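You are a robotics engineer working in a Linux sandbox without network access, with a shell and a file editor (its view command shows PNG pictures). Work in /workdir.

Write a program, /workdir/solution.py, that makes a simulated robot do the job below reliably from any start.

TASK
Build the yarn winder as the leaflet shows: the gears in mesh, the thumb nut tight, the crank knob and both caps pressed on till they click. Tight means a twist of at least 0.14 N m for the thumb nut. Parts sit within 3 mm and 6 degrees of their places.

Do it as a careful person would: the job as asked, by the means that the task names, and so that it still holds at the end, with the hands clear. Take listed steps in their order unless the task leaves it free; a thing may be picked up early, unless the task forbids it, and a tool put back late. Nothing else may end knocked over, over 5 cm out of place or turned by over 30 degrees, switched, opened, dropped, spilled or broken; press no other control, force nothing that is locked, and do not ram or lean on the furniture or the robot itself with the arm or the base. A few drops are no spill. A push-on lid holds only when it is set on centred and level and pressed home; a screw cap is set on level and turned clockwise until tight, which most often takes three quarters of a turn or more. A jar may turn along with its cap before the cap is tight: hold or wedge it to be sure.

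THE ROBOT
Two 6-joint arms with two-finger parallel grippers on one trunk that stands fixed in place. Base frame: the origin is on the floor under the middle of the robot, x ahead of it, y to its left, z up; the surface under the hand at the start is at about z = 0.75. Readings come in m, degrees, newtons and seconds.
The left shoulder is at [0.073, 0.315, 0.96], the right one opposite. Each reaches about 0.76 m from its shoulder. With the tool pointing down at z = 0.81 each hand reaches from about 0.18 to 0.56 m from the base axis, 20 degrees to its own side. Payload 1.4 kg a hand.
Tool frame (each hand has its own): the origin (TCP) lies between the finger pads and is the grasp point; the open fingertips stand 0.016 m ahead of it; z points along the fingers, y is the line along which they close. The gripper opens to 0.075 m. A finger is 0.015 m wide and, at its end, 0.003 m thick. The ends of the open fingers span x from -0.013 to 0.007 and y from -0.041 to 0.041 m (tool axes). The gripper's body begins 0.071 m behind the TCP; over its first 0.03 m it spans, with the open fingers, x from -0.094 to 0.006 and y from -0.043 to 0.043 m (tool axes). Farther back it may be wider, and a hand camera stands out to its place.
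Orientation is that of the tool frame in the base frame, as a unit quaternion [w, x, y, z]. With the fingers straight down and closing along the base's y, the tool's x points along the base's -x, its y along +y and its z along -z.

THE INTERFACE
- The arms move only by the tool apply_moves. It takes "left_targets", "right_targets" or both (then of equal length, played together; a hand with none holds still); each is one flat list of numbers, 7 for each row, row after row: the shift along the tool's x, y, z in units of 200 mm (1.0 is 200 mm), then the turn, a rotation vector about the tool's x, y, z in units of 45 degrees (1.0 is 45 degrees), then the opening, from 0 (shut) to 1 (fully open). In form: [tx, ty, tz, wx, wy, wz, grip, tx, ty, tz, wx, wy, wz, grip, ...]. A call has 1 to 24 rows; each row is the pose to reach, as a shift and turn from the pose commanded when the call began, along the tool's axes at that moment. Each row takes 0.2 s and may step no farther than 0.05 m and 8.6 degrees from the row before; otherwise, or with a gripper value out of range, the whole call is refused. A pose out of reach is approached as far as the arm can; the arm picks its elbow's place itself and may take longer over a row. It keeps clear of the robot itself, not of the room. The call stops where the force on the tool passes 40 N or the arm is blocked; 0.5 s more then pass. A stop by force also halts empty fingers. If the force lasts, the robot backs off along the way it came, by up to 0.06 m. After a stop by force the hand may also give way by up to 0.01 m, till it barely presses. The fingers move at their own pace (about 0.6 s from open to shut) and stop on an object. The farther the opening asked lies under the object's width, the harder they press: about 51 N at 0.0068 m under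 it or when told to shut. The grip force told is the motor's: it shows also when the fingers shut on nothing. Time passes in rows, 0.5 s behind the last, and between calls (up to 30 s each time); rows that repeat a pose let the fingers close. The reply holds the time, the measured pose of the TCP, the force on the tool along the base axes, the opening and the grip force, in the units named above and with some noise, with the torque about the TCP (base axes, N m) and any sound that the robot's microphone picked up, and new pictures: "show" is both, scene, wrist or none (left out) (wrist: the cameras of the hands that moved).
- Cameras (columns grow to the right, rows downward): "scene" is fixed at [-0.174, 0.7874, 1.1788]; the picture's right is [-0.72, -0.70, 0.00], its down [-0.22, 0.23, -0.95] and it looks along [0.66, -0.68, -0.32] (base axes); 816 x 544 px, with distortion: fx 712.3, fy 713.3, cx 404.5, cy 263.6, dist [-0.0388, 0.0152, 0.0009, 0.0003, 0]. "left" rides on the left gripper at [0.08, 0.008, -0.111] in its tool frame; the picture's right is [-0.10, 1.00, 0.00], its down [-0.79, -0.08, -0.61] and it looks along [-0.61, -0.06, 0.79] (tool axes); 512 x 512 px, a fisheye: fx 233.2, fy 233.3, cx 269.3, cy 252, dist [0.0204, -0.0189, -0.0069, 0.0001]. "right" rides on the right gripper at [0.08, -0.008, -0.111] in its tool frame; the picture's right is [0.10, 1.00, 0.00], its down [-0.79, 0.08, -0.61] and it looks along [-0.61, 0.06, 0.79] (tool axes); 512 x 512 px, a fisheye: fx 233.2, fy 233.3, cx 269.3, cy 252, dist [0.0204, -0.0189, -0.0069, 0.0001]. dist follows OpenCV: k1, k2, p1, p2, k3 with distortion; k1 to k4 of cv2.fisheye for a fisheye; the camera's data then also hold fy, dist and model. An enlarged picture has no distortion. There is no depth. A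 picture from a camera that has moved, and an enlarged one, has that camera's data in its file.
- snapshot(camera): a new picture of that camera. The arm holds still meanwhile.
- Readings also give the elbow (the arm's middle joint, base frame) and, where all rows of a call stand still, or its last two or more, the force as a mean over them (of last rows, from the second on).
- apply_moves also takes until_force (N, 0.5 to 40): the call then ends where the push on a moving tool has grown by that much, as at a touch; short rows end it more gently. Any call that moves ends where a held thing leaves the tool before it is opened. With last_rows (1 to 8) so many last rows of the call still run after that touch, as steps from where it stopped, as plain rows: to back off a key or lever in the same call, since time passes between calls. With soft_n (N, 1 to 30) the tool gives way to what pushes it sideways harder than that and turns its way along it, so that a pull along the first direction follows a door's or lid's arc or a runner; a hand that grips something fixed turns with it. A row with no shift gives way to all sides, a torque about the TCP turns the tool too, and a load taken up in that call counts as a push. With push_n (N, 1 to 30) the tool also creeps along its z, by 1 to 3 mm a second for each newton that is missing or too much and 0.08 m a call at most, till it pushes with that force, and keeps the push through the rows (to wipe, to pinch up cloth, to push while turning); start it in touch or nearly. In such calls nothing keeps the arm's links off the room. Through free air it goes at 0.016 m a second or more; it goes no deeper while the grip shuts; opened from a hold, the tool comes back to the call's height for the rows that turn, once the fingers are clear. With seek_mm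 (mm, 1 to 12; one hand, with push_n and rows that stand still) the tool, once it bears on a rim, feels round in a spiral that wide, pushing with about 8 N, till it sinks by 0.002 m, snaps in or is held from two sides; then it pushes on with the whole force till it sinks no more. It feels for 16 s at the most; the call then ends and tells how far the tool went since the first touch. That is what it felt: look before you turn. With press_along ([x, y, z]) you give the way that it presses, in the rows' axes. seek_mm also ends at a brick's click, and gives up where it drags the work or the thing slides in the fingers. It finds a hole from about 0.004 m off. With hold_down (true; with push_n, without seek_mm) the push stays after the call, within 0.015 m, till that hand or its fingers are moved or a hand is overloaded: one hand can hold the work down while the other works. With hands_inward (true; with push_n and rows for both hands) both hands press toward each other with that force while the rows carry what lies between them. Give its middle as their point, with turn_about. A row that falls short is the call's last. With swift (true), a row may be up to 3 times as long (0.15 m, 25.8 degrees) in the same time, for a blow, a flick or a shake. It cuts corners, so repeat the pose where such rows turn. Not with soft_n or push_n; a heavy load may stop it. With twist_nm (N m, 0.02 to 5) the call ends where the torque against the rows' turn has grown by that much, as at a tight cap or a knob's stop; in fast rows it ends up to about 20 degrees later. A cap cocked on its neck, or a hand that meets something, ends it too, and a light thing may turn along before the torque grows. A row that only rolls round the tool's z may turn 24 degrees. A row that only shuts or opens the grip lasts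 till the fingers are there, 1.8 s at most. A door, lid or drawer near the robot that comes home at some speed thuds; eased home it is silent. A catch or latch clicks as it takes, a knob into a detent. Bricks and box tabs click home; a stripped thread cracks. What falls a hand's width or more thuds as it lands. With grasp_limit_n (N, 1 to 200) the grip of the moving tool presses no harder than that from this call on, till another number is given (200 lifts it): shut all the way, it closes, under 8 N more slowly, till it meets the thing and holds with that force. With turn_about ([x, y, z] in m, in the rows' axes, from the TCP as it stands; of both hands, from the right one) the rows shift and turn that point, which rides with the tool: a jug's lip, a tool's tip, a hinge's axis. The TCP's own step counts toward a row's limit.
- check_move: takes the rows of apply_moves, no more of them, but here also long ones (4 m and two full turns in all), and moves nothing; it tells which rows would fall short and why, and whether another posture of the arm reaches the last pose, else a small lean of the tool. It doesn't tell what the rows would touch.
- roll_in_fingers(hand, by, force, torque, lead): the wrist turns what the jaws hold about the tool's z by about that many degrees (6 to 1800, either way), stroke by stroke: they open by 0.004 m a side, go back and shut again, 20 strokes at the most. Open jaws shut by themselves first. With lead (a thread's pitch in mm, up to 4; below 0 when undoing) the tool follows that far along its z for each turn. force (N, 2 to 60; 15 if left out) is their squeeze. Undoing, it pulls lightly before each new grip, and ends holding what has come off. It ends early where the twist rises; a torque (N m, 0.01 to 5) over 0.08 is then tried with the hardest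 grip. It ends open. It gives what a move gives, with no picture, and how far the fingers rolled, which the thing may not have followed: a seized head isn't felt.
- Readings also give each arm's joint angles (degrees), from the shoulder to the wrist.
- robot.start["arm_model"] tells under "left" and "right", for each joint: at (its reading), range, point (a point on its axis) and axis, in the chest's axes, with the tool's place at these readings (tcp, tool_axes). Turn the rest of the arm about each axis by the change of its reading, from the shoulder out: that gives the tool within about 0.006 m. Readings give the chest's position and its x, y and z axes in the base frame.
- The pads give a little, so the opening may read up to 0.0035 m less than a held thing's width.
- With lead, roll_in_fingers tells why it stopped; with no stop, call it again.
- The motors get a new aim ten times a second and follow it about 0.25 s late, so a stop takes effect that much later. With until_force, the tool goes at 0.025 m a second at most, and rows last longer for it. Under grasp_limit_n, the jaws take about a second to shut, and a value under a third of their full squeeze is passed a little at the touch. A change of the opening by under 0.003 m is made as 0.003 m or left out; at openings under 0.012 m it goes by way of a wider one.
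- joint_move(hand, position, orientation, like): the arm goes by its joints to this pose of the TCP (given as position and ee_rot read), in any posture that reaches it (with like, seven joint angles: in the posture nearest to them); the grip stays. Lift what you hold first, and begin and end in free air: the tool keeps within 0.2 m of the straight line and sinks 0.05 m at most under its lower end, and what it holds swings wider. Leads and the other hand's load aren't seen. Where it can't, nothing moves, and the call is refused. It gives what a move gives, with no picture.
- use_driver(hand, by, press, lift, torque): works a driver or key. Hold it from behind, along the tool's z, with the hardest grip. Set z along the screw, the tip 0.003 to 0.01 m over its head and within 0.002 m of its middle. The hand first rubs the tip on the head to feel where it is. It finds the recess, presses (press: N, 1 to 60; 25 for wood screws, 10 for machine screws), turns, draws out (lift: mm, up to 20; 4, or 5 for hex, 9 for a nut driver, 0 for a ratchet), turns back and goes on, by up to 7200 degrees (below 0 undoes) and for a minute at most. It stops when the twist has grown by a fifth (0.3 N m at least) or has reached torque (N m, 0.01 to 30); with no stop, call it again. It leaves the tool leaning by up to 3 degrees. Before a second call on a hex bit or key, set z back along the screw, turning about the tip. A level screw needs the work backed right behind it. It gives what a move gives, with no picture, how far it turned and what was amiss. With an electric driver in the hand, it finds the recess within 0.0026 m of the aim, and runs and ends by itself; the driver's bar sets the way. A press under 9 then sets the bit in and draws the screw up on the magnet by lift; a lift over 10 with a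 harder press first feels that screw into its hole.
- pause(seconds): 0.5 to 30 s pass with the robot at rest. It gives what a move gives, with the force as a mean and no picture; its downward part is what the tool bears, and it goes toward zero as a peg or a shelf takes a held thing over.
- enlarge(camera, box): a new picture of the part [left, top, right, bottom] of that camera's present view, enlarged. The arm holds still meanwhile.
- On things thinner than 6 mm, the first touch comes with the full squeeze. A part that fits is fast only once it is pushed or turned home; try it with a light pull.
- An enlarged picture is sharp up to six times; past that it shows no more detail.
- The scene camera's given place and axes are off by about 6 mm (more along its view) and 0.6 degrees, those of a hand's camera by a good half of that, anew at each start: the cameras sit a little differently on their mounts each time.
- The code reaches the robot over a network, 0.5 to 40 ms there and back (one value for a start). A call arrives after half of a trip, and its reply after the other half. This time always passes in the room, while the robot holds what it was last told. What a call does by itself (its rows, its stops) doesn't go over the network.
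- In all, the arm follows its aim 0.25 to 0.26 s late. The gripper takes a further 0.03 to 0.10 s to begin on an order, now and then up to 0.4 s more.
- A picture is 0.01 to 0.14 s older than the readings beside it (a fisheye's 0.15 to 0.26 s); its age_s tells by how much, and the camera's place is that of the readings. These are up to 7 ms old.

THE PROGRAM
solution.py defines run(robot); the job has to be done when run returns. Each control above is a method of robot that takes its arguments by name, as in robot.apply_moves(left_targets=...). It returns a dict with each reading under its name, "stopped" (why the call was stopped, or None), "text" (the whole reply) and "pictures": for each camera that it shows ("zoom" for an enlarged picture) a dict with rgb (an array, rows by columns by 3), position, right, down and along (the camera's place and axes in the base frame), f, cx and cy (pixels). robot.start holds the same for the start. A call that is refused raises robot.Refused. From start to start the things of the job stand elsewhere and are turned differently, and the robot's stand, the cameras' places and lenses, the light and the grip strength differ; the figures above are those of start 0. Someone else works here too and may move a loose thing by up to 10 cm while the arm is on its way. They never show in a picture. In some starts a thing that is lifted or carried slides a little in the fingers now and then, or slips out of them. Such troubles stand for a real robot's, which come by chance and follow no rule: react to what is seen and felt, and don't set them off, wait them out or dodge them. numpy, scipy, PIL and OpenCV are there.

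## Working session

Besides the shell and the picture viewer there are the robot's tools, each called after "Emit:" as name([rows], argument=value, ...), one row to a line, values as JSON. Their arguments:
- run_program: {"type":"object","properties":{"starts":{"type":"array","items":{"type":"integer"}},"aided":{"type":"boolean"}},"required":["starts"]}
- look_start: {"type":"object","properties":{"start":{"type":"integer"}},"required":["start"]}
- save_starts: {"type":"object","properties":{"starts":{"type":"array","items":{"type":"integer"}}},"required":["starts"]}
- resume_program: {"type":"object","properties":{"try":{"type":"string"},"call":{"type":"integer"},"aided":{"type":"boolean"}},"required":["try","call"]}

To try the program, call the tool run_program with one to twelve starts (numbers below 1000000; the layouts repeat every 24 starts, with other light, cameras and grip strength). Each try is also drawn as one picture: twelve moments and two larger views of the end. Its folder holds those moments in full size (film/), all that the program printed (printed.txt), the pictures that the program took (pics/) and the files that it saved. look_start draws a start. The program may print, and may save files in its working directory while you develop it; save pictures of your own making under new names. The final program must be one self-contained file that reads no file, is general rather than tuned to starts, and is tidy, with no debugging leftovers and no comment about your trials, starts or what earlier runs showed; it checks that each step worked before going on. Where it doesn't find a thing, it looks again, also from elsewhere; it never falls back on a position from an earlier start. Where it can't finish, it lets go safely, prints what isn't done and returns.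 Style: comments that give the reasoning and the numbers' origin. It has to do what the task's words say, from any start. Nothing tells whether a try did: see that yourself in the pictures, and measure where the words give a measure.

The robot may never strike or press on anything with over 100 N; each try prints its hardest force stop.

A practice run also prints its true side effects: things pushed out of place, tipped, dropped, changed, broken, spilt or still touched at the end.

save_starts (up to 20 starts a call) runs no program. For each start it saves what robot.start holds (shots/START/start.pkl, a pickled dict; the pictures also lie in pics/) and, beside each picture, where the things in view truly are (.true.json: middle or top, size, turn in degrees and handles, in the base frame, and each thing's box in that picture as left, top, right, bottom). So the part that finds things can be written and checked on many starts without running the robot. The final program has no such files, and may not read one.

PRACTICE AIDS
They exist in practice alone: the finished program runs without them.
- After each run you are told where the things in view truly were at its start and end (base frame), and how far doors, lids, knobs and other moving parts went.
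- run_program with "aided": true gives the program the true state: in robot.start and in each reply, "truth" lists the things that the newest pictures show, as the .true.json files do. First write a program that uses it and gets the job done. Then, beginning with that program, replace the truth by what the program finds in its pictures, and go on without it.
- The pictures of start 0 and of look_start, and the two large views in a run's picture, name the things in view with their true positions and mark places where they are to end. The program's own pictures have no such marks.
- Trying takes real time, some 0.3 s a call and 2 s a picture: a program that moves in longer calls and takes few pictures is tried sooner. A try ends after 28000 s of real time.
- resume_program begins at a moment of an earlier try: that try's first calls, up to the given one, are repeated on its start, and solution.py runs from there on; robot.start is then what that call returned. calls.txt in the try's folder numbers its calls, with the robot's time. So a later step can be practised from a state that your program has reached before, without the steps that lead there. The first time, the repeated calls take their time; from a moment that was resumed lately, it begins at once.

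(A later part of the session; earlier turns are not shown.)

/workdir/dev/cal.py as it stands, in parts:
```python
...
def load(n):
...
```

```bash
cd /workdir && cat src/d_models.py src/e_view.py
```

```text
# ---------------------------------------------------------------- the hand, the base and the parts
# Sizes were measured by fitting these models to enlarged pictures from several sides.

GRIP_MAX = 75 * MM
FINGER = np.array([  # sections in the tool's frame: z, front x, back x, inner y, outer y
    (-58, -95, 7.5, 3, 25), (-48, -94.6, 7.5, 3, 23.3), (-42, -63.9, 7.5, 2.6, 20.1),
    (-30, -45.6, 7.5, 2.2, 15), (-15, -30.2, 7.6, 1, 8.5), (-4, -19.9, 7.4, .2, 6.2),
    (6, -11.4, 7.5, 0, 4.45), (15, -3.9, 7.4, .15, 2.85), (16.1, -3.4, 4.9, .65, 2.6)])
FINGERS = {side: Shape(2).loft([rectangle(back - front, outer - inner, z, ((back + front) / 2, side * (outer + inner) / 2))
                                for z, front, back, inner, outer in FINGER], creases=False).done()
           for side in (1, -1)}
PALM = Shape().box(104, 100, -83, -57, (-43, 0)).lathe([(30, -200), (30, -83)], 16, (-40, 0)).done()


def hand_shapes(opening):
    return [(PALM, pose())] + [(shape, pose(p=side * opening / 2 * EY)) for side, shape in FINGERS.items()]


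DECK = 20                                                   # top of the base over the table
THREADED, SHORT, SPINDLE = (-88.1, 0), (-17.3, 0), (23.3, 0)  # the axles, from the base's middle
INNER_SLOT, CORNER_SLOT = (92.3, 0), (127.3, 25.1)
WASHER = DECK + 3.5                                         # the gears run on washers


def base_shape(fine):
    # The wood's edges are rounded, which makes the outline look a little thinner than the board.
    shape = Shape(3.1 if fine else None).box(290, 109.7, .9, DECK - .9, corner=16 * fine, creases=False)
    for at, steps in ((THREADED, [(5, 26), (4, 36.3)]), (SHORT, [(4, 30.1)]), (SPINDLE, [(3, 133.4)])):
        low = DECK
        for r, top in [(9, 3.5)] + steps:
            shape.lathe([(r, low), (r, DECK + top)], 24 if fine else 8, at, tag=1)
            low = DECK + top
    if fine:
        shape.step = 1.5
        for at in (INNER_SLOT, CORNER_SLOT):
            shape.hole(rectangle(7, 12.5, DECK, at), tag=1)
    return shape.done()


BASE, BASE_BULK = base_shape(True), base_shape(False)
BOARD = Shape(6).box(199.6, 249.4, 1.5, 6.5, creases=False).done()
BOARD_BULK = Shape().box(200, 250, 0, 8).done()


def gear_shape(count, root, step, tip=5.3, w=3.5, wt=.9, knee=2.5, roof=1.3, h=10):
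    """A toothed disc. The teeth's ends are roof-shaped, so that they slide past one another."""
    shape = Shape(step).lathe([(root, 0), (root, h)], 2 * count, creases=count > 12)
    tooth = np.array([(-.3, -w), (knee, -w), (tip, -wt), (tip, wt), (knee, w), (-.3, w)]) * [1, .5]
    for turn in about(EZ, np.arange(count) * 2 * np.pi / count):
        shape.loft([np.c_[tooth * [1, width] + [root, 0], [z] * 6] @ turn.T
                    for z, width in ((0, .4), (roof, 1), (h - roof, 1), (h, .4))], creases=False)
    return shape


def large_shape(root=42, tip=5.3, w=3.5, wt=.9, h=10, hr=13, hh=22, br=5.3, px=33, pr=3, ph=24):
    return (gear_shape(36, root, 2.51, tip, w, wt, h=h).lathe([(hr, h), (hr, hh)], 32).hole(circle(br, hh, 24)).hole(circle(br, 0, 24), -EZ)
            .lathe([(pr, h), (pr, ph)], 16, (px, 0), tag=1).done())


def medium_shape(root=22, tip=5.3, w=3.5, wt=.9, h=10, hr=11, hh=18, br=4.3):
    return gear_shape(20, root, 2.51, tip, w, wt, h=h).lathe([(hr, h), (hr, hh)], 32).hole(circle(br, hh, 24)).hole(circle(br, 0, 24), -EZ).done()


def small_shape(root=12, tip=5.3, w=3.5, wt=.9, h=10, r=11.5, hh=32, xr=9.1, xc=39.5, xt=7.8, top=42, br=4, ph=0):
    return (gear_shape(12, root, 1.51, tip, w, wt, h=h).lathe([(r, h), (r, hh)], 32).lathe([(xr, hh), (xr, xc), (xt, top)], 6, phase=ph)
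            .hole(circle(br, top, 6, phase=ph)).done())


def plate_shape(r=45, z0=0, h=3, xr=13.9, top=16, br=9.6):
    return Shape(2.01).lathe([(r, z0), (r, h)], 96).lathe([(xr, h), (xr, top)], 6).hole(circle(br, top, 6)).done()


def cone_shape(r0=21, r1=15, h=85, br=3.3):
    return Shape(2.01).lathe([(r0, 0), (r1, h)], 64).hole(circle(br, h, 16)).done()


def nut_shape(r=14, z0=3, h=14, br=4.3):
    return Shape(1.51).lathe([(r, z0), (r, h)], 12).hole(circle(br, h, 16)).hole(circle(br, z0, 16), -EZ).done()


def cap_shape(r=9, z0=0, h=11.5, r2=5, top=12.7, br=4):
    return Shape(1.01).lathe([(r, z0), (r, h), (r2, top)], 48).hole(circle(br, z0, 16), -EZ).done()


def knob_shape(r0=7.8, r1=7.8, z1=12, r2=9.8, z2=28, r3=9.8, z3=37, r4=5.5, h=43):
    return Shape(1.01).lathe([(r0, 0), (r1, z1), (r2, z2), (r3, z3), (r4, h)], 48).hole(circle(3, 0, 16), -EZ).done()


def guide_shape(a=12, b=16, z0=13, z1=84, c=1.2, ta=6, tb=12, zr=93, rr=7.8, wr=1.7):
    shape = Shape(1.51).box(a, b, z0, z1, corner=c, creases=False).box(ta, tb, 0, z0)
    arc = np.linspace(-60, 240, 11) * DEG
    wire = [(circle(wr, 0, 8) + [0, rr, 0]) @ about(EX, t).T + [0, 0, zr] for t in arc]
    for pair in zip(wire, wire[1:]):
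        shape.loft(pair, tag=1, creases=False)
    return shape.done()


def holder_shape(a=84, b=26, z0=9, z1=23):
    return Shape(2.01).box(a, b, z0, z1, creases=False, corner=2).done()
# ---------------------------------------------------------------- pictures

class View:
    """A picture with its lens. told is the camera's pose as reported, pose the calibrated one."""

    def __init__(self, picture):
        self.rgb = picture['rgb']
        self.size = np.array(self.rgb.shape[1::-1])
        self.f = np.array([picture['f'], picture.get('fy', picture['f'])])
        self.centre = np.array([picture['cx'], picture['cy']]) - .5  # pixel middles are whole numbers
        self.fisheye = picture['dist'] if picture.get('model') == 'fisheye' else None
        axes = np.array([picture['right'], picture['down'], picture['along']]).T
        self.told = self.pose = pose(nearest_rotation(axes), picture['position'])
        self.own = []  # (shape, pose in the camera) of what rides with the camera
        r, g, b = np.moveaxis(cv2.GaussianBlur(self.rgb.astype(np.float32), (0, 0), .7), 2, 0)
        self.colour = np.dstack([(r + g + b) / 3, 2 * (r - g), 2 * (b - g)])
        self.fields = {}

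    def bent(self, angle):
        k, a2 = self.fisheye, angle ** 2
        return 1 + a2 * (k[0] + a2 * (k[1] + a2 * (k[2] + a2 * k[3])))

    def pixel(self, X):
        """Pixels of points given in the camera's frame."""
        if self.fisheye is None:
            return X[..., :2] / np.maximum(X[..., 2:], 1e-4) * self.f + self.centre
        angle = np.minimum(np.arctan2(norm(X[..., :2]), X[..., 2]), 1.25)
        return unit(X[..., :2]) * (angle * self.bent(angle))[..., None] * self.f + self.centre

    def inside(self, u, margin=2):
        ok = ((u > margin) & (u < self.size - 1 - margin)).all(-1)
        # The fisheye's picture is a disc; it darkens from about 245 pixels out.
        return ok if self.fisheye is None else ok & (norm(u - self.centre) < 245 - margin)

    def sample(self, image, u):
        grid = u.reshape(len(u), -1, 2).astype(np.float32)
        values = cv2.remap(image, grid, None, cv2.INTER_LINEAR, borderMode=cv2.BORDER_REPLICATE)
        return values.reshape(u.shape[:-1] + image.shape[2:])

    def hidden(self, X, others, grow=.6 * MM):
        """Which points (camera frame) lie behind the own hand or other things (shape, true pose)."""
        hidden = np.zeros(len(X), bool)
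        rays, to_camera = unit(X), inv(self.pose)
        for shape, T in self.own + [(shape, to_camera @ T) for shape, T in others]:
            middle = apply(T, shape.middle)
            near = ~hidden & (norm(np.cross(rays, middle)) < shape.radius + grow)
            if near.any():
                back = inv(T)
                hidden[near] = shape.crossed(apply(back, X[near]), back[:3, 3], grow)[0]
        return hidden

    def profiles(self, image, u, normal, steps):
        """The image along each normal, averaged over three pixels sideways."""
        line = u[:, None] + steps[:, None] * normal[:, None]
        side = (normal[:, ::-1] * [1, -1])[:, None]
        return sum(self.sample(image, line + k * side) for k in (-1, 0, 1)) / 3

    def find_edges(self, u, normal, reach, grey=1.):
        """Offset (pixels) and contrast of the likeliest colour edge along each normal."""
        step = max(.5, reach / 12)
        steps = np.arange(-round(reach / step) - 2, round(reach / step) + 3) * step
        colour = self.profiles(self.colour, u, normal, steps)
        colour *= np.float32([grey, 1, 1]) / (colour[..., 0].mean(1) + 12)[:, None, None]
        slope = norm(colour[:, 2:] - colour[:, :-2])
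        before, here, after = slope[:, :-2], slope[:, 1:-1], slope[:, 2:]
        score = ((here >= after) & (here > before)) * np.sqrt(here) * np.exp(-.8 * (steps[2:-2] / reach) ** 2)
        best = np.arange(len(u)), score.argmax(1)
        a, b, c = before[best], here[best], after[best]
        offset = steps[2:-2][best[1]] + step * np.clip(.5 * (a - c) / np.minimum(a - 2 * b + c, -1e-9), -1, 1)
        return offset, b * (score[best] > 0)

    def find_outline(self, u, normal, reach, field):
        """The same for an outline: where the thing's own colour (field) falls off going outward.
        Shading and shadows make stronger edges nearby that would mislead a plain search."""
        step = max(.5, reach / 12)
        steps = np.arange(-round(reach / step) - 2, round(reach / step) + 3) * step
        like = self.profiles(field, u, normal, steps)
        fall = (like[:, :-4] - like[:, 4:]).clip(0)
        best = np.arange(len(u)), (fall * np.exp(-.5 * (steps[2:-2] / reach) ** 2)).argmax(1)
        offset = steps[2:-2][best[1]]
        finer, contrast = self.find_edges(u + offset[:, None] * normal, normal, max(1., step), grey=.3)
        return offset + finer * (contrast > 0), fall[best]


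class Match:
    """A model's edges laid over a picture, each matched with an edge within reach (m)."""

    def __init__(self, view, shape, T, reach, others=(), field=None):
        local = inv(view.pose) @ T
        index, outline = shape.seen(inv(local)[:3, 3])
        X = apply(local, shape.points[index])
        u = view.pixel(X)
        lens = np.stack([view.pixel(X + 1e-5 * axis) - u for axis in np.eye(3)], -1) / 1e-5
        along = turned_by(lens, shape.along[index] @ local[:3, :3].T)
        keep = view.inside(u) & (X[:, 2] > .01) & (norm(along) > .2 * view.f[0] / norm(X))
        keep[keep] = ~view.hidden(X[keep], others)
        self.index, self.outline, X, self.u, lens, along = (a[keep] for a in (index, outline, X, u, lens, along))
        self.normal = unit(along)[:, ::-1] * [1, -1]
        outward = turned_by(lens, (shape.n1 + shape.n2)[self.index] @ local[:3, :3].T)
        self.normal[(self.normal * outward).sum(1) < 0] *= -1
        # Pixels along the normal for a small twist of the camera, and for one of the thing.
        push = np.einsum('ni,nij->nj', self.normal, lens)
        self.by_camera = -np.c_[push, np.cross(X, push)]
        push = push @ local[:3, :3]
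        self.by_thing = np.c_[push, np.cross(shape.points[self.index], push)]
        self.scale, self.spread = norm(push), 1.
        self.offset = self.contrast = self.weight = self.expected = np.zeros(len(X))
        if len(X):
            self.search(view, shape, reach, field)

    def search(self, view, shape, reach, field):
        pixels = float(np.clip(reach * np.median(self.scale), 2, 60))
        self.offset, self.contrast = view.find_edges(self.u, self.normal, pixels)
        own = self.outline & (shape.tag[self.index] == 0)
        if field is not None and own.any():
            offset, fall = view.find_outline(self.u[own], self.normal[own], pixels, field)
            # Against a ground of the same colour only the plain edge is left.
            plain = (fall < .12) & (reach < 2.6 * MM)
            self.offset[own] = np.where(plain, self.offset[own], offset)
            self.contrast[own] = np.where(plain, self.contrast[own], fall * .3)
        # Inner edges only count once the outline has brought the model close.
        usable = self.outline.copy() if reach > 2.6 * MM else ~self.crowded(shape)
        self.expected = usable * np.where(self.outline, 1, .5)
        self.spread = max(.3, pixels / 5)
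        self.weight = (self.expected * (self.contrast > .015) * np.minimum(self.contrast / .1, 1)
                       / (1 + (self.offset / self.spread) ** 2) ** 2)

    def crowded(self, shape):
        """Edges with a parallel one under 3.5 pixels away: in the picture the two blur into one."""
        u, normal = self.u.astype(np.float32), self.normal.astype(np.float32)
        side = normal[:, ::-1] * np.float32([1, -1])
        across = abs(normal @ u.T - (normal * u).sum(1)[:, None])
        along = abs(side @ u.T - (side * u).sum(1)[:, None])
        near = along < (3 + .6 * shape.step * MM * self.scale)[:, None]
        return (near & (across > .7) & (across < 3.5) & (across > along / 2) & (abs(normal @ normal.T) > .8)).any(1)

    def equations(self, J):
        """Normal equations of the robust least squares step. Neighbouring samples share their
        errors, so one sample counts as if it were good to four times the search's spread."""
        weight = self.weight / (4 * self.spread) ** 2
        return J.T @ (J * weight[:, None]), J.T @ (weight * self.offset)


def fit(shape, T, views, spread, reaches, others=(), colour=None, frame=None):
    """Move a model onto its edges in the views. spread tells how far T may be off: three shifts
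    and three turns, in the given frame or about the model's middle. Returns the pose and the
    share of the edges that were found where they should be."""
    frame = T @ pose(p=shape.middle) if frame is None else frame
    link = inv(T) @ frame
    R = link[:3, :3]
    carry = np.block([[R, np.cross(link[:3, 3], R.T).T], [np.zeros((3, 3)), R]])
    stiffness = np.asarray(spread, float) ** -2
    for reach in reaches:
        H, b = np.diag(stiffness), -stiffness * untwist(inv(frame) @ T @ link)
        for view in views:
            match = Match(view, shape, T, reach * MM, others, colour and likeness(view, colour))
            dH, db = match.equations(match.by_thing @ carry)
            H, b = H + dH, b + db
        T = T @ link @ twist(np.linalg.solve(H, b)) @ inv(link)
    return T, agreement(shape, T, views, others)


def agreement(shape, T, views, others=(), tag=None):
    """The share of the model's visible edges that lie on an edge in the pictures."""
    found, expected = 0, 3
    for view in views:
        match = Match(view, shape, T, 1 * MM, others)
        counts = match.expected * (1 if tag is None else shape.tag[match.index] == tag)
        close = np.exp(-.5 * (match.offset / np.maximum(.7, .25 * MM * match.scale)) ** 2)
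        found += (counts * close * ramp(match.contrast, .012, .04)).sum()
        expected += counts.sum()
    return found / expected
```

```bash
cd /workdir && cat src/f_survey.py dev/cal.py dev/common.py dev/env.py dev/build.py dev/armdev.py dev/truth.py
```

```text
# ---------------------------------------------------------------- colours

def ramp(value, low, high):
    return np.clip((value - low) / (high - low), 0, 1).astype(np.float32)


def table_colour(view):
    """Median red, green and blue of the bare table in a fisheye picture."""
    X = apply(inv(view.pose), grid((.25, .6), (-.6, .6), .01, TABLE).reshape(-1, 3))
    u = view.pixel(X)
    keep = view.inside(u, 30)
    keep[keep] = ~view.hidden(X[keep], ())
    rgb = view.sample(view.rgb, u[keep]).astype(float)
    pale = (rgb[:, 2] > .72 * rgb[:, 0]) & (rgb.mean(1) > .6 * np.percentile(rgb.mean(1), 90))
    return np.median(rgb[pale], 0)


def likeness(view, colour):
    """How well each pixel suits a material, from 0 to 1. Tints are taken against the table's
    grey, which removes the cast of the lamp and of the camera."""
    if colour not in view.fields:
        rgb = cv2.GaussianBlur(view.rgb.astype(np.float32), (0, 0), .7) * np.float32(view.white.mean() / view.white)
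        grey = rgb.mean(2)
        red, blue = (2 * (rgb[..., k] - rgb[..., 1]) / (grey + 4) for k in (0, 2))
        view.fields[colour] = np.ascontiguousarray(MATERIALS[colour](red, blue, grey / np.percentile(grey[grey > 15], 75)))
    return view.fields[colour]


MATERIALS = {
    'wood': lambda r, b, g: ramp(r - b, .15, .6),
    'beech': lambda r, b, g: ramp(r, .38, .55) * ramp(-b, .2, .4) * ramp(r, 1.3, 1.),
    'board': lambda r, b, g: ramp(r - b, .35, .6) * ramp(r, .56, .42),
    'red': lambda r, b, g: ramp(r, 1.1, 1.9),
    'yellow': lambda r, b, g: ramp(-b, .85, 1.35) * ramp(r, 1.4, .9),
    'blue': lambda r, b, g: ramp(b, .25, .9),
    'teal': lambda r, b, g: ramp(-r, .2, .8) * ramp(b, .7, .3),
    'black': lambda r, b, g: ramp(np.hypot(r, b), .5, .25) * ramp(g, .68, .42),
    'white': lambda r, b, g: ramp(np.hypot(r, b), .42, .22) * ramp(g, .4, .6),
}


# ---------------------------------------------------------------- base, boards and calibration

def grid(xs, ys, step, z):
    x, y = np.meshgrid(np.arange(*xs, step), np.arange(*ys, step), indexing='ij')
    return np.dstack([x, y, np.full_like(x, z)])


def overlay(views, points, image_of, others=()):
    """What the views show at each point of a grid, and how much each view counts there."""
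    values, weights = [], []
    for view in views:
        X = apply(inv(view.pose), points.reshape(-1, 3))
        u = view.pixel(X)
        clear = view.inside(u, 12)
        clear[clear] = ~view.hidden(X[clear], others, 3 * MM)
        values.append(view.sample(image_of(view), u.reshape(points.shape[:2] + (2,))))
        weights.append((clear * (.25 / norm(X)) ** 2).reshape(points.shape[:2]))
    return np.array(values), np.array(weights)


def find_slab(views, colour, size, height, yaws, side=0):
    """The best place for a rectangle of that colour in a plan of the table made from the views."""
    step = 4 * MM
    points = grid((.14, .8), (-.66, .66), step, TABLE + height)
    like, weight = overlay(views, points, lambda view: likeness(view, colour))
    plan = (((like - .4) * weight).sum(0) / (weight.sum(0) + .2)).astype(np.float32)
    offsets = grid((-44 * step, 44.5 * step), (-44 * step, 44.5 * step), step, 0)
    best = (-np.inf, None)
    for yaw in yaws:
        beyond = (abs(offsets @ about(EZ, yaw))[..., :2] - np.array(size) / 2).max(-1)
        score = cv2.filter2D(plan, -1, ramp(beyond, step, -step), borderType=cv2.BORDER_CONSTANT)
        score[side * points[..., 1] < 0] = -np.inf
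        place = np.unravel_index(score.argmax(), score.shape)
        if score[place] > best[0]:
            best = score[place], spin(yaw, points[place] - height * EZ)
    return best[1], best[0] * step ** 2 / np.prod(size)


class Fixture:
    """Something that stands flat on the table."""

    def __init__(self, shape, T, colour):
        self.shape, self.pose, self.colour = shape, T, colour


def adjust(shots, fixtures, reaches):
    """Fit the arms' calibrations and the fixtures' places together to the edges in the pictures.

    shots holds (calibration, views taken from one pose). What the arm model cannot explain, about
    0.4 mm and 0.1 degrees, is left free for each pose."""
    arms = list({id(cal): cal for cal, _ in shots}.values())
    n = len(Calibration.SPREAD)
    first_fixture, first_shot = n * len(arms), n * len(arms) + 3 * len(fixtures)
    spread = np.r_[np.tile(Calibration.SPREAD, len(arms)), np.tile([.05, .05, .3], len(fixtures)),
                   np.tile([.4 * MM] * 3 + [.1 * DEG] * 3, len(shots))]
    rest = np.zeros((len(shots), 6))
    for reach in reaches:
        H = np.diag(spread ** -2)
        b = -np.r_[np.ravel([cal.x for cal in arms]), np.zeros(3 * len(fixtures)), rest.ravel()] / spread ** 2
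        found = expected = 0
        for k, (cal, views) in enumerate(shots):
            poses = cal.camera(views[0].told, cal.x + np.r_[np.zeros((1, n)), np.eye(n) * 1e-5])
            by_arm = untwist(inv(poses[0]) @ poses[1:]).T / 1e-5
            for view, (f, fixture) in itertools.product(views, enumerate(fixtures)):
                view.pose = poses[0] @ twist(rest[k])
                others = [(other.shape, other.pose) for other in fixtures[:f]]
                match = Match(view, fixture.shape, fixture.pose, reach, others, likeness(view, fixture.colour))
                columns = np.r_[n * arms.index(cal) + np.arange(n), first_fixture + 3 * f + np.arange(3),
                                first_shot + 6 * k + np.arange(6)]
                dH, db = match.equations(np.c_[match.by_camera @ by_arm, match.by_thing[:, [0, 1, 5]], match.by_camera])
                H[np.ix_(columns, columns)] += dH
                b[columns] += db
                found += (match.expected * (abs(match.offset) < 1) * (match.contrast > .03)).sum()
                expected += match.expected.sum()
        step = np.linalg.solve(H, b)
        for cal, change in zip(arms, step[:first_fixture].reshape(-1, n)):
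            cal.x = cal.x + change
        for fixture, (x, y, yaw) in zip(fixtures, step[first_fixture:first_shot].reshape(-1, 3)):
            fixture.pose = fixture.pose @ spin(yaw, (x, y, 0))
        rest += step[first_shot:].reshape(-1, 6)
    for (cal, views), left in zip(shots, rest):
        for view in views:
            view.pose = cal.camera(view.told) @ twist(left)
    adjust.rest = rest
    return found / max(expected, 1)
exec(open('/workdir/dev/env.py').read())

def load(n):
    s,log,fing=pickle.load(open(sorted(glob.glob(f'runs/00[67]_start{n}/log.pkl'))[-1],'rb'))
    cals={};shots={}
    for h in('left','right'):
        L=[l for l in log if l['hand']==h]; V=[View(l['pic']) for l in L]
        d=np.mean([untwist(inv(readpose(l['r'],h))@v.told) for l,v in zip(L,V)],0)
        cals[h]=Calibration(Chain(s,h),twist(d))
        for l,v in zip(L,V):
            v.own=[(sh,inv(cals[h].eye)@T) for sh,T in hand_shapes(l['r'][h+'_opening'])]; v.white=table_colour(v)
        shots[h]=[(cals[h],[v]) for v in V]
    return s,cals,shots,fing
def calibrate(n):
    s,cals,shots,fing=load(n); d=truth(n); F={}; t0=time.time()
    for h,side in(('left',1),('right',-1)):
        V=[v[0] for c,v in shots[h]]
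        B,sb=find_slab(V,'beech',(.29,.11),.02,np.arange(0,180,3)*DEG); Bo,so=find_slab(V,'board',(.2,.25),.008,np.arange(0,180,3)*DEG,side)
        F[h]=[Fixture(BASE,B,'wood'),Fixture(BOARD,Bo,'wood')]
        q=adjust(shots[h],F[h],np.array([25,18,12,8,5,3])*MM)
        sc=[sum((lambda m:(np.minimum(m.contrast,.15)*(BASE.tag[m.index]>0)*(abs(m.offset)<1.5)).sum())(Match(v,BASE,F[h][0].pose@spin(a),2*MM)) for v in V) for a in (0,np.pi)]
        F[h][0].pose=F[h][0].pose@spin(np.pi*np.argmax(sc))
        print(n,h[0],'slab',round(sb,2),round(so,2),'q',round(q,2),np.round(sc),end=' | ')
    D=F['left'][0].pose@inv(F['right'][0].pose); c=cals['right']; foot=pose(p=c.chain.foot)
    c.x[12:18]=untwist(inv(foot)@D@foot@twist(c.x[12:18])); F['right'][1].pose=D@F['right'][1].pose
    fx=F['left']+F['right'][1:]
    q=adjust(shots['left']+shots['right'],fx,np.array([5,3,2,2,1.5,1.5,1,1])*MM)
    print('q',round(q,2),'rest',(adjust.rest.std(0)*([1e3]*3+[57.3]*3)).round(2),round(time.time()-t0),'s')
    for f,k in zip(fx,('yarn winder base','gear board','cone board')): print('   ',((f.pose[:2,3]-d[k]['centre'][:2])*1e3).round(1),(wrap(yaw_of(f.pose)/DEG-d[k]['yaw'],360 if 'base' in k else 180)).round(1),end='')
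    print()
    return s,cals,shots,fing,fx
if __name__=='__main__':
    for n in map(int,sys.argv[1:]):
        s,cals,shots,fing,fx=calibrate(n)
        for h,c in cals.items(): print('      ',(c.x[:6]/DEG).round(1),(c.x[7:11]/DEG).round(2),(c.x[12:15]*1e3).round(1),(c.x[15:18]/DEG).round(2),(c.x[18:21]*1e3).round(1),(c.x[21:]/DEG).round(2))
        pickle.dump(({h:c.x for h,c in cals.items()},{h:[v[0].pose for c,v in S] for h,S in shots.items()},[f.pose for f in fx]),open(f'dev/cal{n}.pkl','wb'))
exec(open('/workdir/dev/fitshape.py').read().split(chr(10)+'if __name__')[0])
def gauge(F,d):
    "my frame -> true frame"
    A=np.array([f[:2,3] for f in F]); B=np.array([d[k]['centre'][:2] for k in('yarn winder base','gear board','cone board')])
    a=(A-A.mean(0))@[1,1j]; b=(B-B.mean(0))@[1,1j]
    return pose(p=np.r_[B.mean(0),0])@spin(np.angle((b*a.conj()).sum()))@pose(p=-np.r_[A.mean(0),0])
ALL=(17,3,0,1,2,4,5,6,7,8,9,10,11)
import sys,glob,pickle,time; sys.path.insert(0,'/workdir/dev')
for _f in sorted(glob.glob('/workdir/src/*.py')): exec(compile(open(_f).read(),_f,'exec'))
from mont import mont
from truth import truth
np.set_printoptions(precision=4,suppress=True,linewidth=160)
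def readpose(r,h):
    w,x,y,z=r[h+'_ee_rot']; return pose(Rotation.from_quat([x,y,z,w]).as_matrix(),r[h+'_position'])
def draw(view,items,scale=2,gamma=.7,others=(),im=None,col=None):
    if im is None: im=cv2.resize((255*(view.rgb/255.)**gamma).astype(np.uint8),None,fx=scale,fy=scale,interpolation=cv2.INTER_CUBIC)
    for sh,T in items:
        m=Match(view,sh,T,1*MM,others)
        for p,o in zip(m.u,m.outline): cv2.circle(im,tuple(int(x) for x in np.round((p+.5)*scale-.5)),1 if scale>1 else 0,col or ((0,255,0) if o else (0,255,255)),-1)
    return im
import glob,sys
def source(): return '\n\n'.join(open(f).read() for f in sorted(glob.glob('/workdir/src/*.py')))
if __name__=='__main__':
    s=source()
    if len(sys.argv)>1 and sys.argv[1]!='final': s+='\n\nexec(open("/workdir/dev/hooks.py").read())\n'+open(sys.argv[1]).read()
    open('/workdir/solution.py','w').write(s); print(len(s.splitlines()),'lines')
exec(open('/workdir/src/a_head.py').read())
JOINTS=[0,1,3,4,5,6]
class Arm:
    def __init__(s,robot,name):
        s.robot,s.name=robot,name; s.side=1 if name=='left' else -1; s.grip=1.; s.note(robot.start); s.cmd=s.read.copy()
    def note(s,r):
        s.r=r; w,x,y,z=r[s.name+'_ee_rot']; s.read=pose(Rotation.from_quat([x,y,z,w]).as_matrix(),r[s.name+'_position'])
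    def go(s,T,grip=None,hold=1,**kw):
        if grip is not None: s.grip=grip
        n=int(max(np.linalg.norm(T[:3,3]-s.cmd[:3,3])/.04,np.linalg.norm(rotvec(s.cmd[:3,:3].T@T[:3,:3]))/(7*DEG)))+1
        P=[blend(s.cmd,T,(i+1)/n) for i in range(n)]+[T]*hold
        while P:
            rows=[]
            for W in P[:24]:
                d=untwist(inv(s.cmd)@W); rows+=list(d[:3]/.2)+list(d[3:]/(45*DEG))+[s.grip]
            r=s.robot.apply_moves(**{s.name+'_targets':[float(x) for x in rows]},**kw); s.note(r); s.cmd=P[:24][-1]; P=P[24:]
        if r['stopped'] or np.linalg.norm(s.read[:3,3]-T[:3,3])>.012: print('!!',s.name,T[:3,3],s.read[:3,3],r['stopped'])
        return r
import json,numpy as np
def truth(s):
    d={}
    for c in ['scene','left','right']:
        for t in json.load(open(f'/workdir/shots/{s%24}/pics/000_{c}.true.json'))['things']: d[t['name']]=t
    return d
```

View /workdir/start0/pics/000_scene.png

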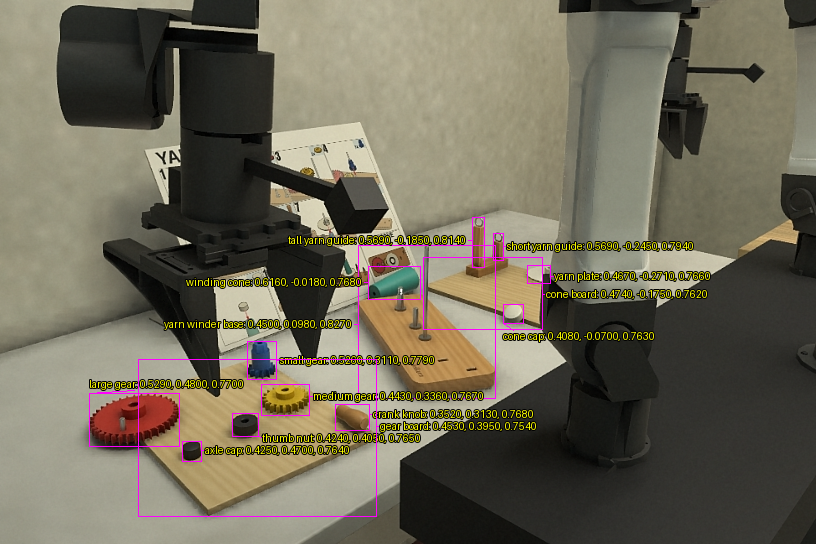

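```bash
cd /workdir && python3 -c "
import json
d=json.load(open('shots/0/pics/000_scene.true.json'))
for k,v in d.items():
    if k!='things': print(k,v)
for t in d['things']: print(t)
"; cat dev/fitshape.py dev/partfit.py dev/c5.py dev/t.py dev/mont.py lst.py; cat solution.py
```

```text
time_s 0.0
{'name': 'yarn winder base', 'centre': [0.45, 0.098, 0.827], 'size': [0.29, 0.11, 0.154], 'yaw': 152.0, 'tilt': 0, 'foot_top_z': [0.75, 0.904], 'box': [358, 245, 495, 398]}
{'name': 'large gear', 'centre': [0.529, 0.48, 0.77], 'size': [0.094, 0.094, 0.024], 'yaw': 134.0, 'tilt': 0, 'foot_top_z': [0.758, 0.782], 'box': [89, 393, 179, 446]}
{'name': 'medium gear', 'centre': [0.443, 0.336, 0.767], 'size': [0.054, 0.054, 0.018], 'yaw': -95.0, 'tilt': 0, 'foot_top_z': [0.758, 0.776], 'box': [261, 384, 309, 415]}
{'name': 'small gear', 'centre': [0.526, 0.311, 0.779], 'size': [0.034, 0.034, 0.042], 'yaw': 89.0, 'tilt': 0, 'foot_top_z': [0.758, 0.8], 'box': [247, 341, 276, 379]}
{'name': 'yarn plate', 'centre': [0.467, -0.271, 0.766], 'size': [0.09, 0.09, 0.016], 'yaw': -132.0, 'tilt': 0, 'foot_top_z': [0.758, 0.774], 'box': [527, 265, 550, 283]}
{'name': 'winding cone', 'centre': [0.616, -0.018, 0.768], 'size': [0.042, 0.042, 0.085], 'yaw': -1.0, 'tilt': 94, 'foot_top_z': [0.741, 0.794], 'box': [368, 266, 420, 299]}
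{'name': 'tall yarn guide', 'centre': [0.569, -0.185, 0.814], 'size': [0.012, 0.019, 0.104], 'yaw': -90.0, 'tilt': 0, 'foot_top_z': [0.762, 0.866], 'box': [472, 217, 484, 267]}
{'name': 'short yarn guide', 'centre': [0.569, -0.245, 0.794], 'size': [0.012, 0.019, 0.064], 'yaw': -90.0, 'tilt': 0, 'foot_top_z': [0.762, 0.826], 'box': [493, 233, 503, 260]}
{'name': 'thumb nut', 'centre': [0.424, 0.405, 0.765], 'size': [0.028, 0.028, 0.014], 'yaw': 128.0, 'tilt': 0, 'foot_top_z': [0.758, 0.772], 'box': [232, 413, 258, 436]}
{'name': 'axle cap', 'centre': [0.425, 0.47, 0.764], 'size': [0.018, 0.018, 0.013], 'yaw': -125.0, 'tilt': 0, 'foot_top_z': [0.758, 0.771], 'box': [182, 441, 201, 461]}
{'name': 'crank knob', 'centre': [0.352, 0.313, 0.768], 'size': [0.02, 0.02, 0.043], 'yaw': -5.0, 'tilt': 86, 'foot_top_z': [0.756, 0.779], 'box': [335, 404, 369, 430]}
{'name': 'cone cap', 'centre': [0.408, -0.07, 0.763], 'size': [0.028, 0.028, 0.013], 'yaw': -102.0, 'tilt': 33, 'foot_top_z': [0.749, 0.777], 'box': [503, 304, 523, 323]}
{'name': 'cone board', 'centre': [0.474, -0.175, 0.762], 'size': [0.2, 0.25, 0.024], 'yaw': -90.0, 'tilt': 0, 'foot_top_z': [0.75, 0.774], 'box': [423, 257, 542, 329]}
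{'name': 'gear board', 'centre': [0.453, 0.395, 0.754], 'size': [0.2, 0.25, 0.008], 'yaw': -95.0, 'tilt': 0, 'foot_top_z': [0.75, 0.758], 'box': [138, 359, 376, 516]}
exec(open('/workdir/dev/cal.py').read().split("if __name__")[0])
import inspect
def defaults(f): return {k:float(p.default) for k,p in inspect.signature(f).parameters.items()}
def restore(n):
    s,cals,shots,fing=load(n); X,P,F=pickle.load(open(f'dev/cal{n}.pkl','rb'))
    for h in cals:
        cals[h].x=X[h]
        for (c,v),T in zip(shots[h],P[h]): v[0].pose=T
    return s,cals,shots,fing,[Fixture(sh,T,'wood') for sh,T in zip((BASE,BOARD,BOARD),F)]
if __name__=='__main__':
  D=[restore(n) for n in (17,3,0,1,2,4,5,6,7,8,9,10)]
  mk=[base_shape,board_shape]; G=[defaults(f) for f in mk]
  free=[(0,k) for k in('b','cr','L','W','H','x1','x2','x3','h3','sx','tx','ty')]+[(1,k) for k in('L','W','H','b')]
  free=[f for f in free if f[1] not in sys.argv[1:]]
  for it in range(5):
    S=[f(**g) for f,g in zip(mk,G)]; dP=[(mk[o](**{**G[o],k:G[o][k]+1e-5}).points-S[o].points)/1e-5 for o,k in free]
    HS=np.eye(len(free))*.3; bS=np.zeros(len(free)); tilt=[];qs=[]
    for s,cals,shots,fing,fx in D:
        for f,o in zip(fx,(0,1,1)): f.shape=S[o]
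        sh=shots['left']+shots['right']; qs.append(adjust(sh,fx,np.array([1.5,1.5])*MM)); arms=list(cals.values()); n=24; ff=48; fs=57; N=fs+6*len(sh)
        spread=np.r_[np.tile(Calibration.SPREAD,2),np.tile([.05,.05,.3],3),np.tile([.4*MM]*3+[.1*DEG]*3,len(sh))]
        H=np.zeros((N+len(free),)*2); H[:N,:N]=np.diag(spread**-2); b=np.zeros(len(H)); b[:N]=-np.r_[arms[0].x,arms[1].x,np.zeros(9),adjust.rest.ravel()]/spread**2
        for k,(cal,(v,)) in enumerate(sh):
            P=cal.camera(v.told,cal.x+np.r_[np.zeros((1,n)),np.eye(n)*1e-5]); A=untwist(inv(P[0])@P[1:]).T/1e-5
            for f,(x,o) in enumerate(zip(fx,(0,1,1))):
                m=Match(v,x.shape,x.pose,1.5*MM,[(y.shape,y.pose) for y in fx[:f]],likeness(v,'wood'))
                Js=np.stack([(m.by_thing[:,:3]*d[m.index]).sum(1) if oo==o else 0*m.offset for (oo,_),d in zip(free,dP)],1)
                c=np.r_[n*arms.index(cal)+np.arange(n),ff+3*f+np.arange(3),fs+6*k+np.arange(6),N+np.arange(len(free))]
                dH,db=m.equations(np.c_[m.by_camera@A,m.by_thing[:,[0,1,5]],m.by_camera,Js]); H[np.ix_(c,c)]+=dH; b[c]+=db
        K=np.linalg.solve(H[:N,:N],H[:N,N:]); HS+=H[N:,N:]-H[N:,:N]@K; bS+=b[N:]-K.T@b[:N]
        tilt.append([np.r_[c.x[1:4]/DEG,c.x[7:11]/DEG,c.x[15:17]/DEG,c.x[18:21]*1e3] for c in arms])
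    d=np.linalg.solve(HS,bS)
    for (o,k),x in zip(free,d): G[o][k]+=x
    print({f'{o}{k}':round(float(G[o][k]),2) for o,k in free},np.mean(qs).round(3)); print(np.mean(tilt,0).round(2),flush=True)
import inspect
def defaults(f): return {k:float(p.default) for k,p in inspect.signature(f).parameters.items()}
def shapefit(mk,G,free,cases,colour,reaches,prior=.05):
    "cases: [T,views,spread,others]; shared shape parameters"
    T0=[c[0] for c in cases]
    for reach in reaches:
        S=mk(**G); D=[]
        for k in free:
            P=mk(**{**G,k:G[k]+1e-6}).points
            D.append((P-S.points)/1e-6 if len(P)==len(S.points) else 0*S.points)
        D=np.stack(D,-1); N=6*len(cases); H=np.eye(N+len(free))*prior; b=np.zeros(len(H))
        for i,(T,V,sp,oth) in enumerate(cases):
            c=np.r_[6*i+np.arange(6),N+np.arange(len(free))]; st=np.asarray(sp,float)**-2; H[c[:6],c[:6]]+=st; b[c[:6]]-=st*untwist(inv(T0[i])@T)
            for v in V:
                m=Match(v,S,T,reach*MM,oth,likeness(v,colour) if reach>1.2 else None)
                dH,db=m.equations(np.c_[m.by_thing,np.einsum('ni,nik->nk',m.by_thing[:,:3],D[m.index])]); H[np.ix_(c,c)]+=dH; b[c]+=db
        d=np.linalg.solve(H,b)
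        for i,c in enumerate(cases): c[0]=c[0]@twist(d[6*i:6*i+6])
        for k,x in zip(free,d[N:]): G[k]+=x
    sd=np.sqrt(np.diag(np.linalg.inv(H)))[N:]; S=mk(**G)
    print(mk.__name__,' '.join(f'{k}={G[k]:.2f}({s:.2f})' for k,s in zip(free,sd)),'q',[round(agreement(S,c[0],c[1],c[3]),2) for c in cases][:12])
    return S
exec(open('/workdir/dev/cal.py').read().split(chr(10)+'if __name__')[0])
s,log=pickle.load(open('runs/005_start3/log.pkl','rb')); d=truth(3); cals={}; shots=[]; Z={}
X,P,F=pickle.load(open('dev/cal3.pkl','rb'))
for h in('left','right'):
    L=[l for l in log if l['hand']==h]
    cals[h]=c=Calibration(Chain(s,h),twist(np.mean([untwist(inv(readpose(l['r'],h))@View(l['pic']).told) for l in L],0))); c.x=X[h]; c.eye=c.mount@twist(c.x[18:])
for i,l in enumerate(log):
    h=l['hand']; c=cals[h]; V=[View(l['pic'])]
    for n,z in l['zooms'].items():
        v=View(z); Z[i,n]=v
        if z['f']>250: V.append(v)
    for v in V: v.own=[(sh,inv(c.eye)@T) for sh,T in hand_shapes(l['r'][h+'_opening'])]
    V[0].pose=c.camera(V[0].told); w=table_colour(V[0])
    for v in V: v.white=w
    shots.append((c,V))
fx=[Fixture(sh,T,'wood') for sh,T in zip((BASE,BOARD,BOARD),F)]
print(adjust(shots,fx,np.array([4,3,2,2,1.5,1,1,1])*MM),(adjust.rest.std(0)*([1e3]*3+[57.3]*3)).round(2))
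for h,c in cals.items(): print('      ',(c.x[:6]/DEG).round(1),(c.x[7:11]/DEG).round(2),(c.x[12:15]*1e3).round(1),(c.x[15:18]/DEG).round(2),(c.x[18:21]*1e3).round(1),(c.x[21:]/DEG).round(2))
# how well does the 8-picture survey predict these poses (relative to the base)?
for (c,V),l in list(zip(shots,log))[::2]:
    A=inv(F[0])@c.camera(V[0].told,X[l['hand']])@inv(c.eye); B=inv(fx[0].pose)@V[0].pose@inv(c.eye); a=c.chain.solve(V[0].told@inv(c.mount))
    print(l['hand'][0],(a/DEG).round(),((A-B)[:3,3]*1e3).round(1),(rotvec(A[:3,:3]@B[:3,:3].T)/DEG).round(2))
pickle.dump(({k:(v.pose,getattr(v,'white',None),v.own) for k,v in Z.items()},[f.pose for f in fx]),open('dev/c5.pkl','wb'))
mont([Z[k].rgb for k in[(31,'tall yarn guide'),(31,'short yarn guide'),(35,'tall yarn guide'),(37,'slots'),(33,'cone cap'),(3,'thumb nut')]],cols=3,size=620,gamma=.7)
exec(open('/workdir/dev/env.py').read()); exec(open('/workdir/dev/partfit.py').read())
s,log=pickle.load(open('runs/005_start3/log.pkl','rb')); d=truth(3); ZP,F=pickle.load(open('dev/c5.pkl','rb')); Z={}
for (i,n),(P,w,own) in ZP.items():
    v=View(log[i]['zooms'][n]); v.pose,v.white,v.own=P,w,own; Z[i,n]=v
A=np.array([f[:2,3] for f in F]); B=np.array([d[k]['centre'][:2] for k in('yarn winder base','gear board','cone board')]); a=(A-A.mean(0))@[1,1j]; b=(B-B.mean(0))@[1,1j]
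G=inv(pose(p=np.r_[B.mean(0),0])@spin(np.angle((b*a.conj()).sum()))@pose(p=-np.r_[A.mean(0),0]))
def T0(n): t=d[n]; return G@spin(t['yaw']*DEG,t['centre'][:2]+[t['foot_top_z'][0]])
ims=[]; UP=[.005,.005,1e-5,1e-4,1e-4,.05]
def go(mk,n,col,free,keys,reaches=(3,2,2,1.5,1.5,1,1,1,.7,.7,.7),T=None,**kw):
    g=defaults(mk); g.update(kw); V=[Z[k] for k in keys]; C=[[T0(n) if T is None else T,V,UP,()]]
    S=shapefit(mk,g,free.split(),C,col,reaches); ims.append(draw(V[0],[(S,C[0][0])],1)); ims.append(draw(V[-1],[(S,C[0][0])],1)); return C[0][0]
gk=[(31,'tall yarn guide'),(33,'tall yarn guide'),(31,'short yarn guide'),(35,'tall yarn guide')]
Tt=go(guide_shape,'tall yarn guide','beech','a b z0 z1 zr rr wr',gk)
Ts=go(guide_shape,'short yarn guide','beech','a b z0 z1 zr rr wr',gk[::-1][:2],z1=44,zr=53)
Th=go(holder_shape,'short yarn guide','beech','a b z0 z1',gk,(5,4,3,3,2,2,1.5,1,1,1),T=pose(Tt[:3,:3],np.r_[(Tt+Ts)[:2,3]/2,.75]))
for T in(Tt,Ts,Th): print(untwist(inv(F[2])@T))
go(cap_shape,'cone cap','white','r z0 h',[(31,'cone cap'),(33,'cone cap'),(35,'tall yarn guide')],r=14,r2=7,h=12.5,top=12.7)
go(cap_shape,'axle cap','black','r z0 h',[(1,'axle cap'),(3,'axle cap')],h=12.5)
go(nut_shape,'thumb nut','black','r z0 h br',[(1,'thumb nut'),(3,'thumb nut')])
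for ph in(0,15,30,45): go(small_shape,'small gear','blue','root tip w wt h r hh xr xc xt top br ph',[(9,'small gear'),(11,'small gear'),(11,'medium gear')],ph=ph)
go(plate_shape,'yarn plate','white','r z0 h xr top br',[(27,'yarn plate'),(29,'yarn plate')])
go(medium_shape,'medium gear','yellow','root tip w wt h hr hh br',[(9,'medium gear'),(11,'medium gear')])
go(large_shape,'large gear','red','root tip w wt h hr hh br px pr ph',[(5,'large gear'),(7,'large gear')])
go(cone_shape,'winding cone','teal','r0 r1 h br',[(33,'winding cone'),(35,'winding cone')])
mont(ims[:6]+ims[7:8]+ims[9:10]+ims[11:12]+ims[13:14]+ims[17:18]+ims[20:21],cols=4,size=480)
from PIL import Image, ImageDraw
import numpy as np
def mont(ims,fn='/workdir/m0.png',cols=4,size=400,labels=None,gamma=1.0):
    rows=(len(ims)+cols-1)//cols
    M=Image.new('RGB',(cols*size,rows*size))
    for i,a in enumerate(ims):
        if isinstance(a,str): a=np.array(Image.open(a).convert('RGB'))
        if gamma!=1: a=(255*(a/255.)**gamma).astype(np.uint8)
        im=Image.fromarray(a); s=size/max(im.size); im=im.resize((int(im.size[0]*s),int(im.size[1]*s)),Image.LANCZOS)
        if labels: ImageDraw.Draw(im).text((3,3),str(labels[i]),fill=(255,255,0))
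        M.paste(im,((i%cols)*size,(i//cols)*size))
    M.save(fn)
import json,glob,pickle
for s in range(24):
    d={}
    for c in ['scene','left','right']:
        for t in json.load(open(f'shots/{s}/pics/000_{c}.true.json'))['things']:
            d[t['name']]=t
    st=pickle.load(open(f'shots/{s}/start.pkl','rb'))
    print('==',s,st['left_position'],st['right_position'],st['pictures']['scene']['position'])
    for n in sorted(d):
        t=d[n]; print('   ',n,t['centre'],t['size'],t['yaw'],t['tilt'],t['foot_top_z'])
import sys,pickle
sys.path.insert(0,'/workdir/dev')
from armdev import *
def run(robot):
    A={n:Arm(robot,n) for n in('left','right')}; log=[]; fing=[]; side=[]
    def P(a,x,y,z,h,l,sd=0): return pose(tool_axes(a.side*h*DEG,l*DEG,a.side*sd*DEG),[x,a.side*y,z])
    for a in A.values(): a.go(P(a,.28,.47,1.0,30,5))
    for n,a in A.items():
        for k,p in enumerate([(.42,.42,.98,15,10),(.48,.30,.97,0,25),(.36,.24,.97,-10,0,20),(.36,.16,.97,-70,10),(.45,.06,.97,-30,15),(.40,.10,.97,20,15),(.44,.16,.96,-20,35,-15),(.33,.10,.97,-35,5)]):
            a.go(P(a,*p),grip=1. if k==0 else 0.,hold=2); 
            pic=robot.snapshot(camera=n)['pictures'][n]; log.append(dict(hand=n,r=a.r,pic=pic))
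        a.go(P(a,.3,.5,.97,35,0))
        for g in (0,.4,1):
            r=a.go(a.cmd,grip=g,hold=4)
            fing.append(dict(hand=n,r=r,pic=robot.enlarge(camera=n,box=[170,170,370,370])['pictures']['zoom']))
    L,R=A['left'],A['right']
    R.go(P(R,.36,.04,1.05,-75,68),grip=1,hold=2)
    for p,g in [((.33,.13,.95,0,0),0),((.33,.13,.95,0,0),1),((.33,.20,.94,-85,0),.3),((.36,.20,.94,55,0),.3),((.33,.18,.94,-45,0),.6)]:
        L.go(P(L,*p),grip=g,hold=5)
        pic=robot.snapshot(camera='right')['pictures']['right']
        import cam
        u=cam.proj(pic,L.read[:3,3]+[0,0,.01]); Z=[]
        for h,dz in ((45,0),(100,.06)):
            u=cam.proj(pic,L.read[:3,3]+[0,0,.01+dz])
            Z.append(robot.enlarge(camera='right',box=[int(u[0]-h),int(u[1]-h),int(u[0]+h),int(u[1]+h)])['pictures']['zoom'])
        side.append(dict(r=L.r,pic=pic,zooms=Z,own=robot.snapshot(camera='left')['pictures']['left']))
    pickle.dump((robot.start,log,fing),open('log.pkl','wb')); pickle.dump(side,open('side.pkl','wb'))
```

```bash
cd /workdir && export OMP_NUM_THREADS=1 && python3 - <<'E'
import pickle
s,log=pickle.load(open('runs/005_start3/log.pkl','rb'))
for i,l in enumerate(log):
    if l['zooms']: print(i,l['hand'],l['r'][l['hand']+'_position'],{k:round(z['f']) for k,z in l['zooms'].items()})
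E
sed -i "s/\[(27,'yarn plate'),(29,'yarn plate')\]/[k for k in Z if k[1]=='yarn plate' and Z[k].white is not None]/" dev/t.py; python3 dev/t.py 2>&1 | tail -20
```

```text
1 left [0.4207, 0.2794, 0.831] {'crank knob': 1023, 'axle cap': 1319, 'thumb nut': 1147}
3 left [0.4591, 0.2886, 0.8089] {'crank knob': 341, 'axle cap': 1141, 'thumb nut': 706}
5 left [0.5306, 0.2888, 0.8208] {'large gear': 661}
7 left [0.5688, 0.2895, 0.8285] {'large gear': 438}
9 left [0.4703, 0.1688, 0.8418] {'medium gear': 1127, 'small gear': 872}
11 left [0.4699, 0.1885, 0.8515] {'medium gear': 844, 'small gear': 475}
13 left [0.4184, 0.0472, 0.9611] {'base': 411}
14 left [0.44, 0.0497, 0.8591] {'base': 279, 'ax1': 1260, 'ax2': 1346, 'top': 1060}
15 left [0.4593, 0.0603, 0.8267] {'base': 161, 'ax1': 1234, 'ax2': 1315, 'top': 1066}
16 left [0.4598, 0.0009, 0.9603] {'base': 119}
17 left [0.4989, -0.0483, 0.9622] {'base': 119}
18 left [0.4505, 0.0493, 0.957] {'base': 203}
19 left [0.4211, 0.0509, 0.961] {'base': 211}
20 left [0.4196, 0.0793, 0.9573] {'base': 213}
21 left [0.4189, 0.0497, 0.9607] {'base': 385}
22 left [0.4207, 0.051, 0.9596] {'base': 395}
23 left [0.3499, 0.1201, 0.9589] {'base': 528}
24 left [0.4508, 0.0791, 1.0286] {'base': 196}
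27 right [0.4606, -0.4004, 0.8308] {'yarn plate': 538}
29 right [0.4796, -0.3998, 0.8294] {'yarn plate': 119}
31 right [0.5205, -0.3404, 0.8417] {'cone cap': 1278, 'tall yarn guide': 683, 'short yarn guide': 1084, 'winding cone': 812}
33 right [0.5403, -0.3312, 0.8301] {'cone cap': 1112, 'tall yarn guide': 626, 'short yarn guide': 911, 'winding cone': 680}
35 right [0.5889, -0.2702, 0.8952] {'winding cone': 605, 'tall yarn guide': 462}
37 right [0.5384, -0.1404, 0.8557] {'base': 119, 'slots': 1248}
38 right [0.5002, -0.1197, 0.9601] {'base': 195}
39 right [0.4481, -0.0486, 0.9586] {'base': 170}
40 right [0.4508, -0.0986, 0.9575] {'base': 194}
41 right [0.4202, -0.0999, 0.9614] {'base': 362}
42 right [0.4186, -0.0996, 0.9573] {'base': 373}
guide_shape a=11.77(0.12) b=15.49(0.52) z0=14.35(0.29) z1=83.37(0.26) zr=92.36(0.29) rr=7.94(0.26) wr=1.44(0.10) q [np.float64(0.66)]
guide_shape a=11.72(0.23) b=15.66(0.35) z0=12.11(0.39) z1=43.75(0.29) zr=52.62(0.27) rr=7.98(0.20) wr=1.47(0.09) q [np.float64(0.67)]
holder_shape a=89.42(0.29) b=29.07(0.39) z0=6.50(0.37) z1=22.68(0.23) q [np.float64(0.63)]
[-0.0095 -0.0948  0.012  -0.      0.     -3.133 ]
[-0.0694 -0.0948  0.012  -0.     -0.     -3.1399]
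[-0.0399 -0.0954  0.     -0.      0.     -3.1414]
cap_shape r=14.06(0.05) z0=-1.13(0.18) h=10.39(0.13) q [np.float64(0.93)]
cap_shape r=8.96(0.09) z0=-0.66(0.58) h=10.98(0.56) q [np.float64(0.65)]
nut_shape r=14.20(0.09) z0=0.22(0.40) h=11.51(0.33) br=4.14(0.37) q [np.float64(0.9)]
small_shape root=12.01(0.19) tip=5.17(0.21) w=3.48(0.25) wt=1.21(0.39) h=9.62(0.47) r=11.50(0.11) hh=31.82(0.35) xr=9.15(0.19) xc=39.78(0.31) xt=6.92(4.47) top=40.25(0.35) br=3.95(0.26) ph=2.76(2.17) q [np.float64(0.68)]
small_shape root=12.02(0.20) tip=5.22(0.22) w=3.41(0.27) wt=1.20(0.43) h=9.00(0.44) r=11.53(0.12) hh=31.78(0.35) xr=9.17(0.16) xc=38.97(0.33) xt=7.72(0.74) top=39.85(0.30) br=3.95(0.24) ph=17.11(2.32) q [np.float64(0.68)]
small_shape root=12.05(0.16) tip=5.16(0.18) w=3.55(0.23) wt=1.19(0.39) h=9.60(0.45) r=11.49(0.09) hh=31.81(0.36) xr=9.31(0.13) xc=38.24(0.35) xt=7.90(0.17) top=40.00(0.16) br=3.87(0.20) ph=30.02(1.17) q [np.float64(0.78)]
small_shape root=12.00(0.21) tip=5.24(0.23) w=3.45(0.27) wt=1.21(0.42) h=9.01(0.44) r=11.52(0.11) hh=31.28(0.37) xr=9.21(0.27) xc=38.23(1.08) xt=7.75(0.56) top=39.87(0.30) br=3.95(0.24) ph=42.19(2.21) q [np.float64(0.67)]
plate_shape r=45.21(0.69) z0=2.60(2.89) h=3.25(2.67) xr=13.56(0.43) top=15.41(2.50) br=9.79(0.38) q [np.float64(0.69)]
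medium_shape root=21.97(0.12) tip=5.12(0.14) w=3.47(0.25) wt=1.27(0.31) h=9.94(0.28) hr=10.97(0.22) hh=17.08(0.32) br=4.23(0.18) q [np.float64(0.65)]
large_shape root=41.83(0.15) tip=5.11(0.14) w=3.52(0.25) wt=1.31(0.24) h=9.55(0.22) hr=13.03(0.16) hh=21.21(0.29) br=5.14(0.27) px=32.82(0.26) pr=2.96(0.23) ph=22.95(0.53) q [np.float64(0.79)]
cone_shape r0=20.66(0.17) r1=14.81(0.12) h=84.71(0.30) br=3.30(0.28) q [np.float64(0.73)]
```

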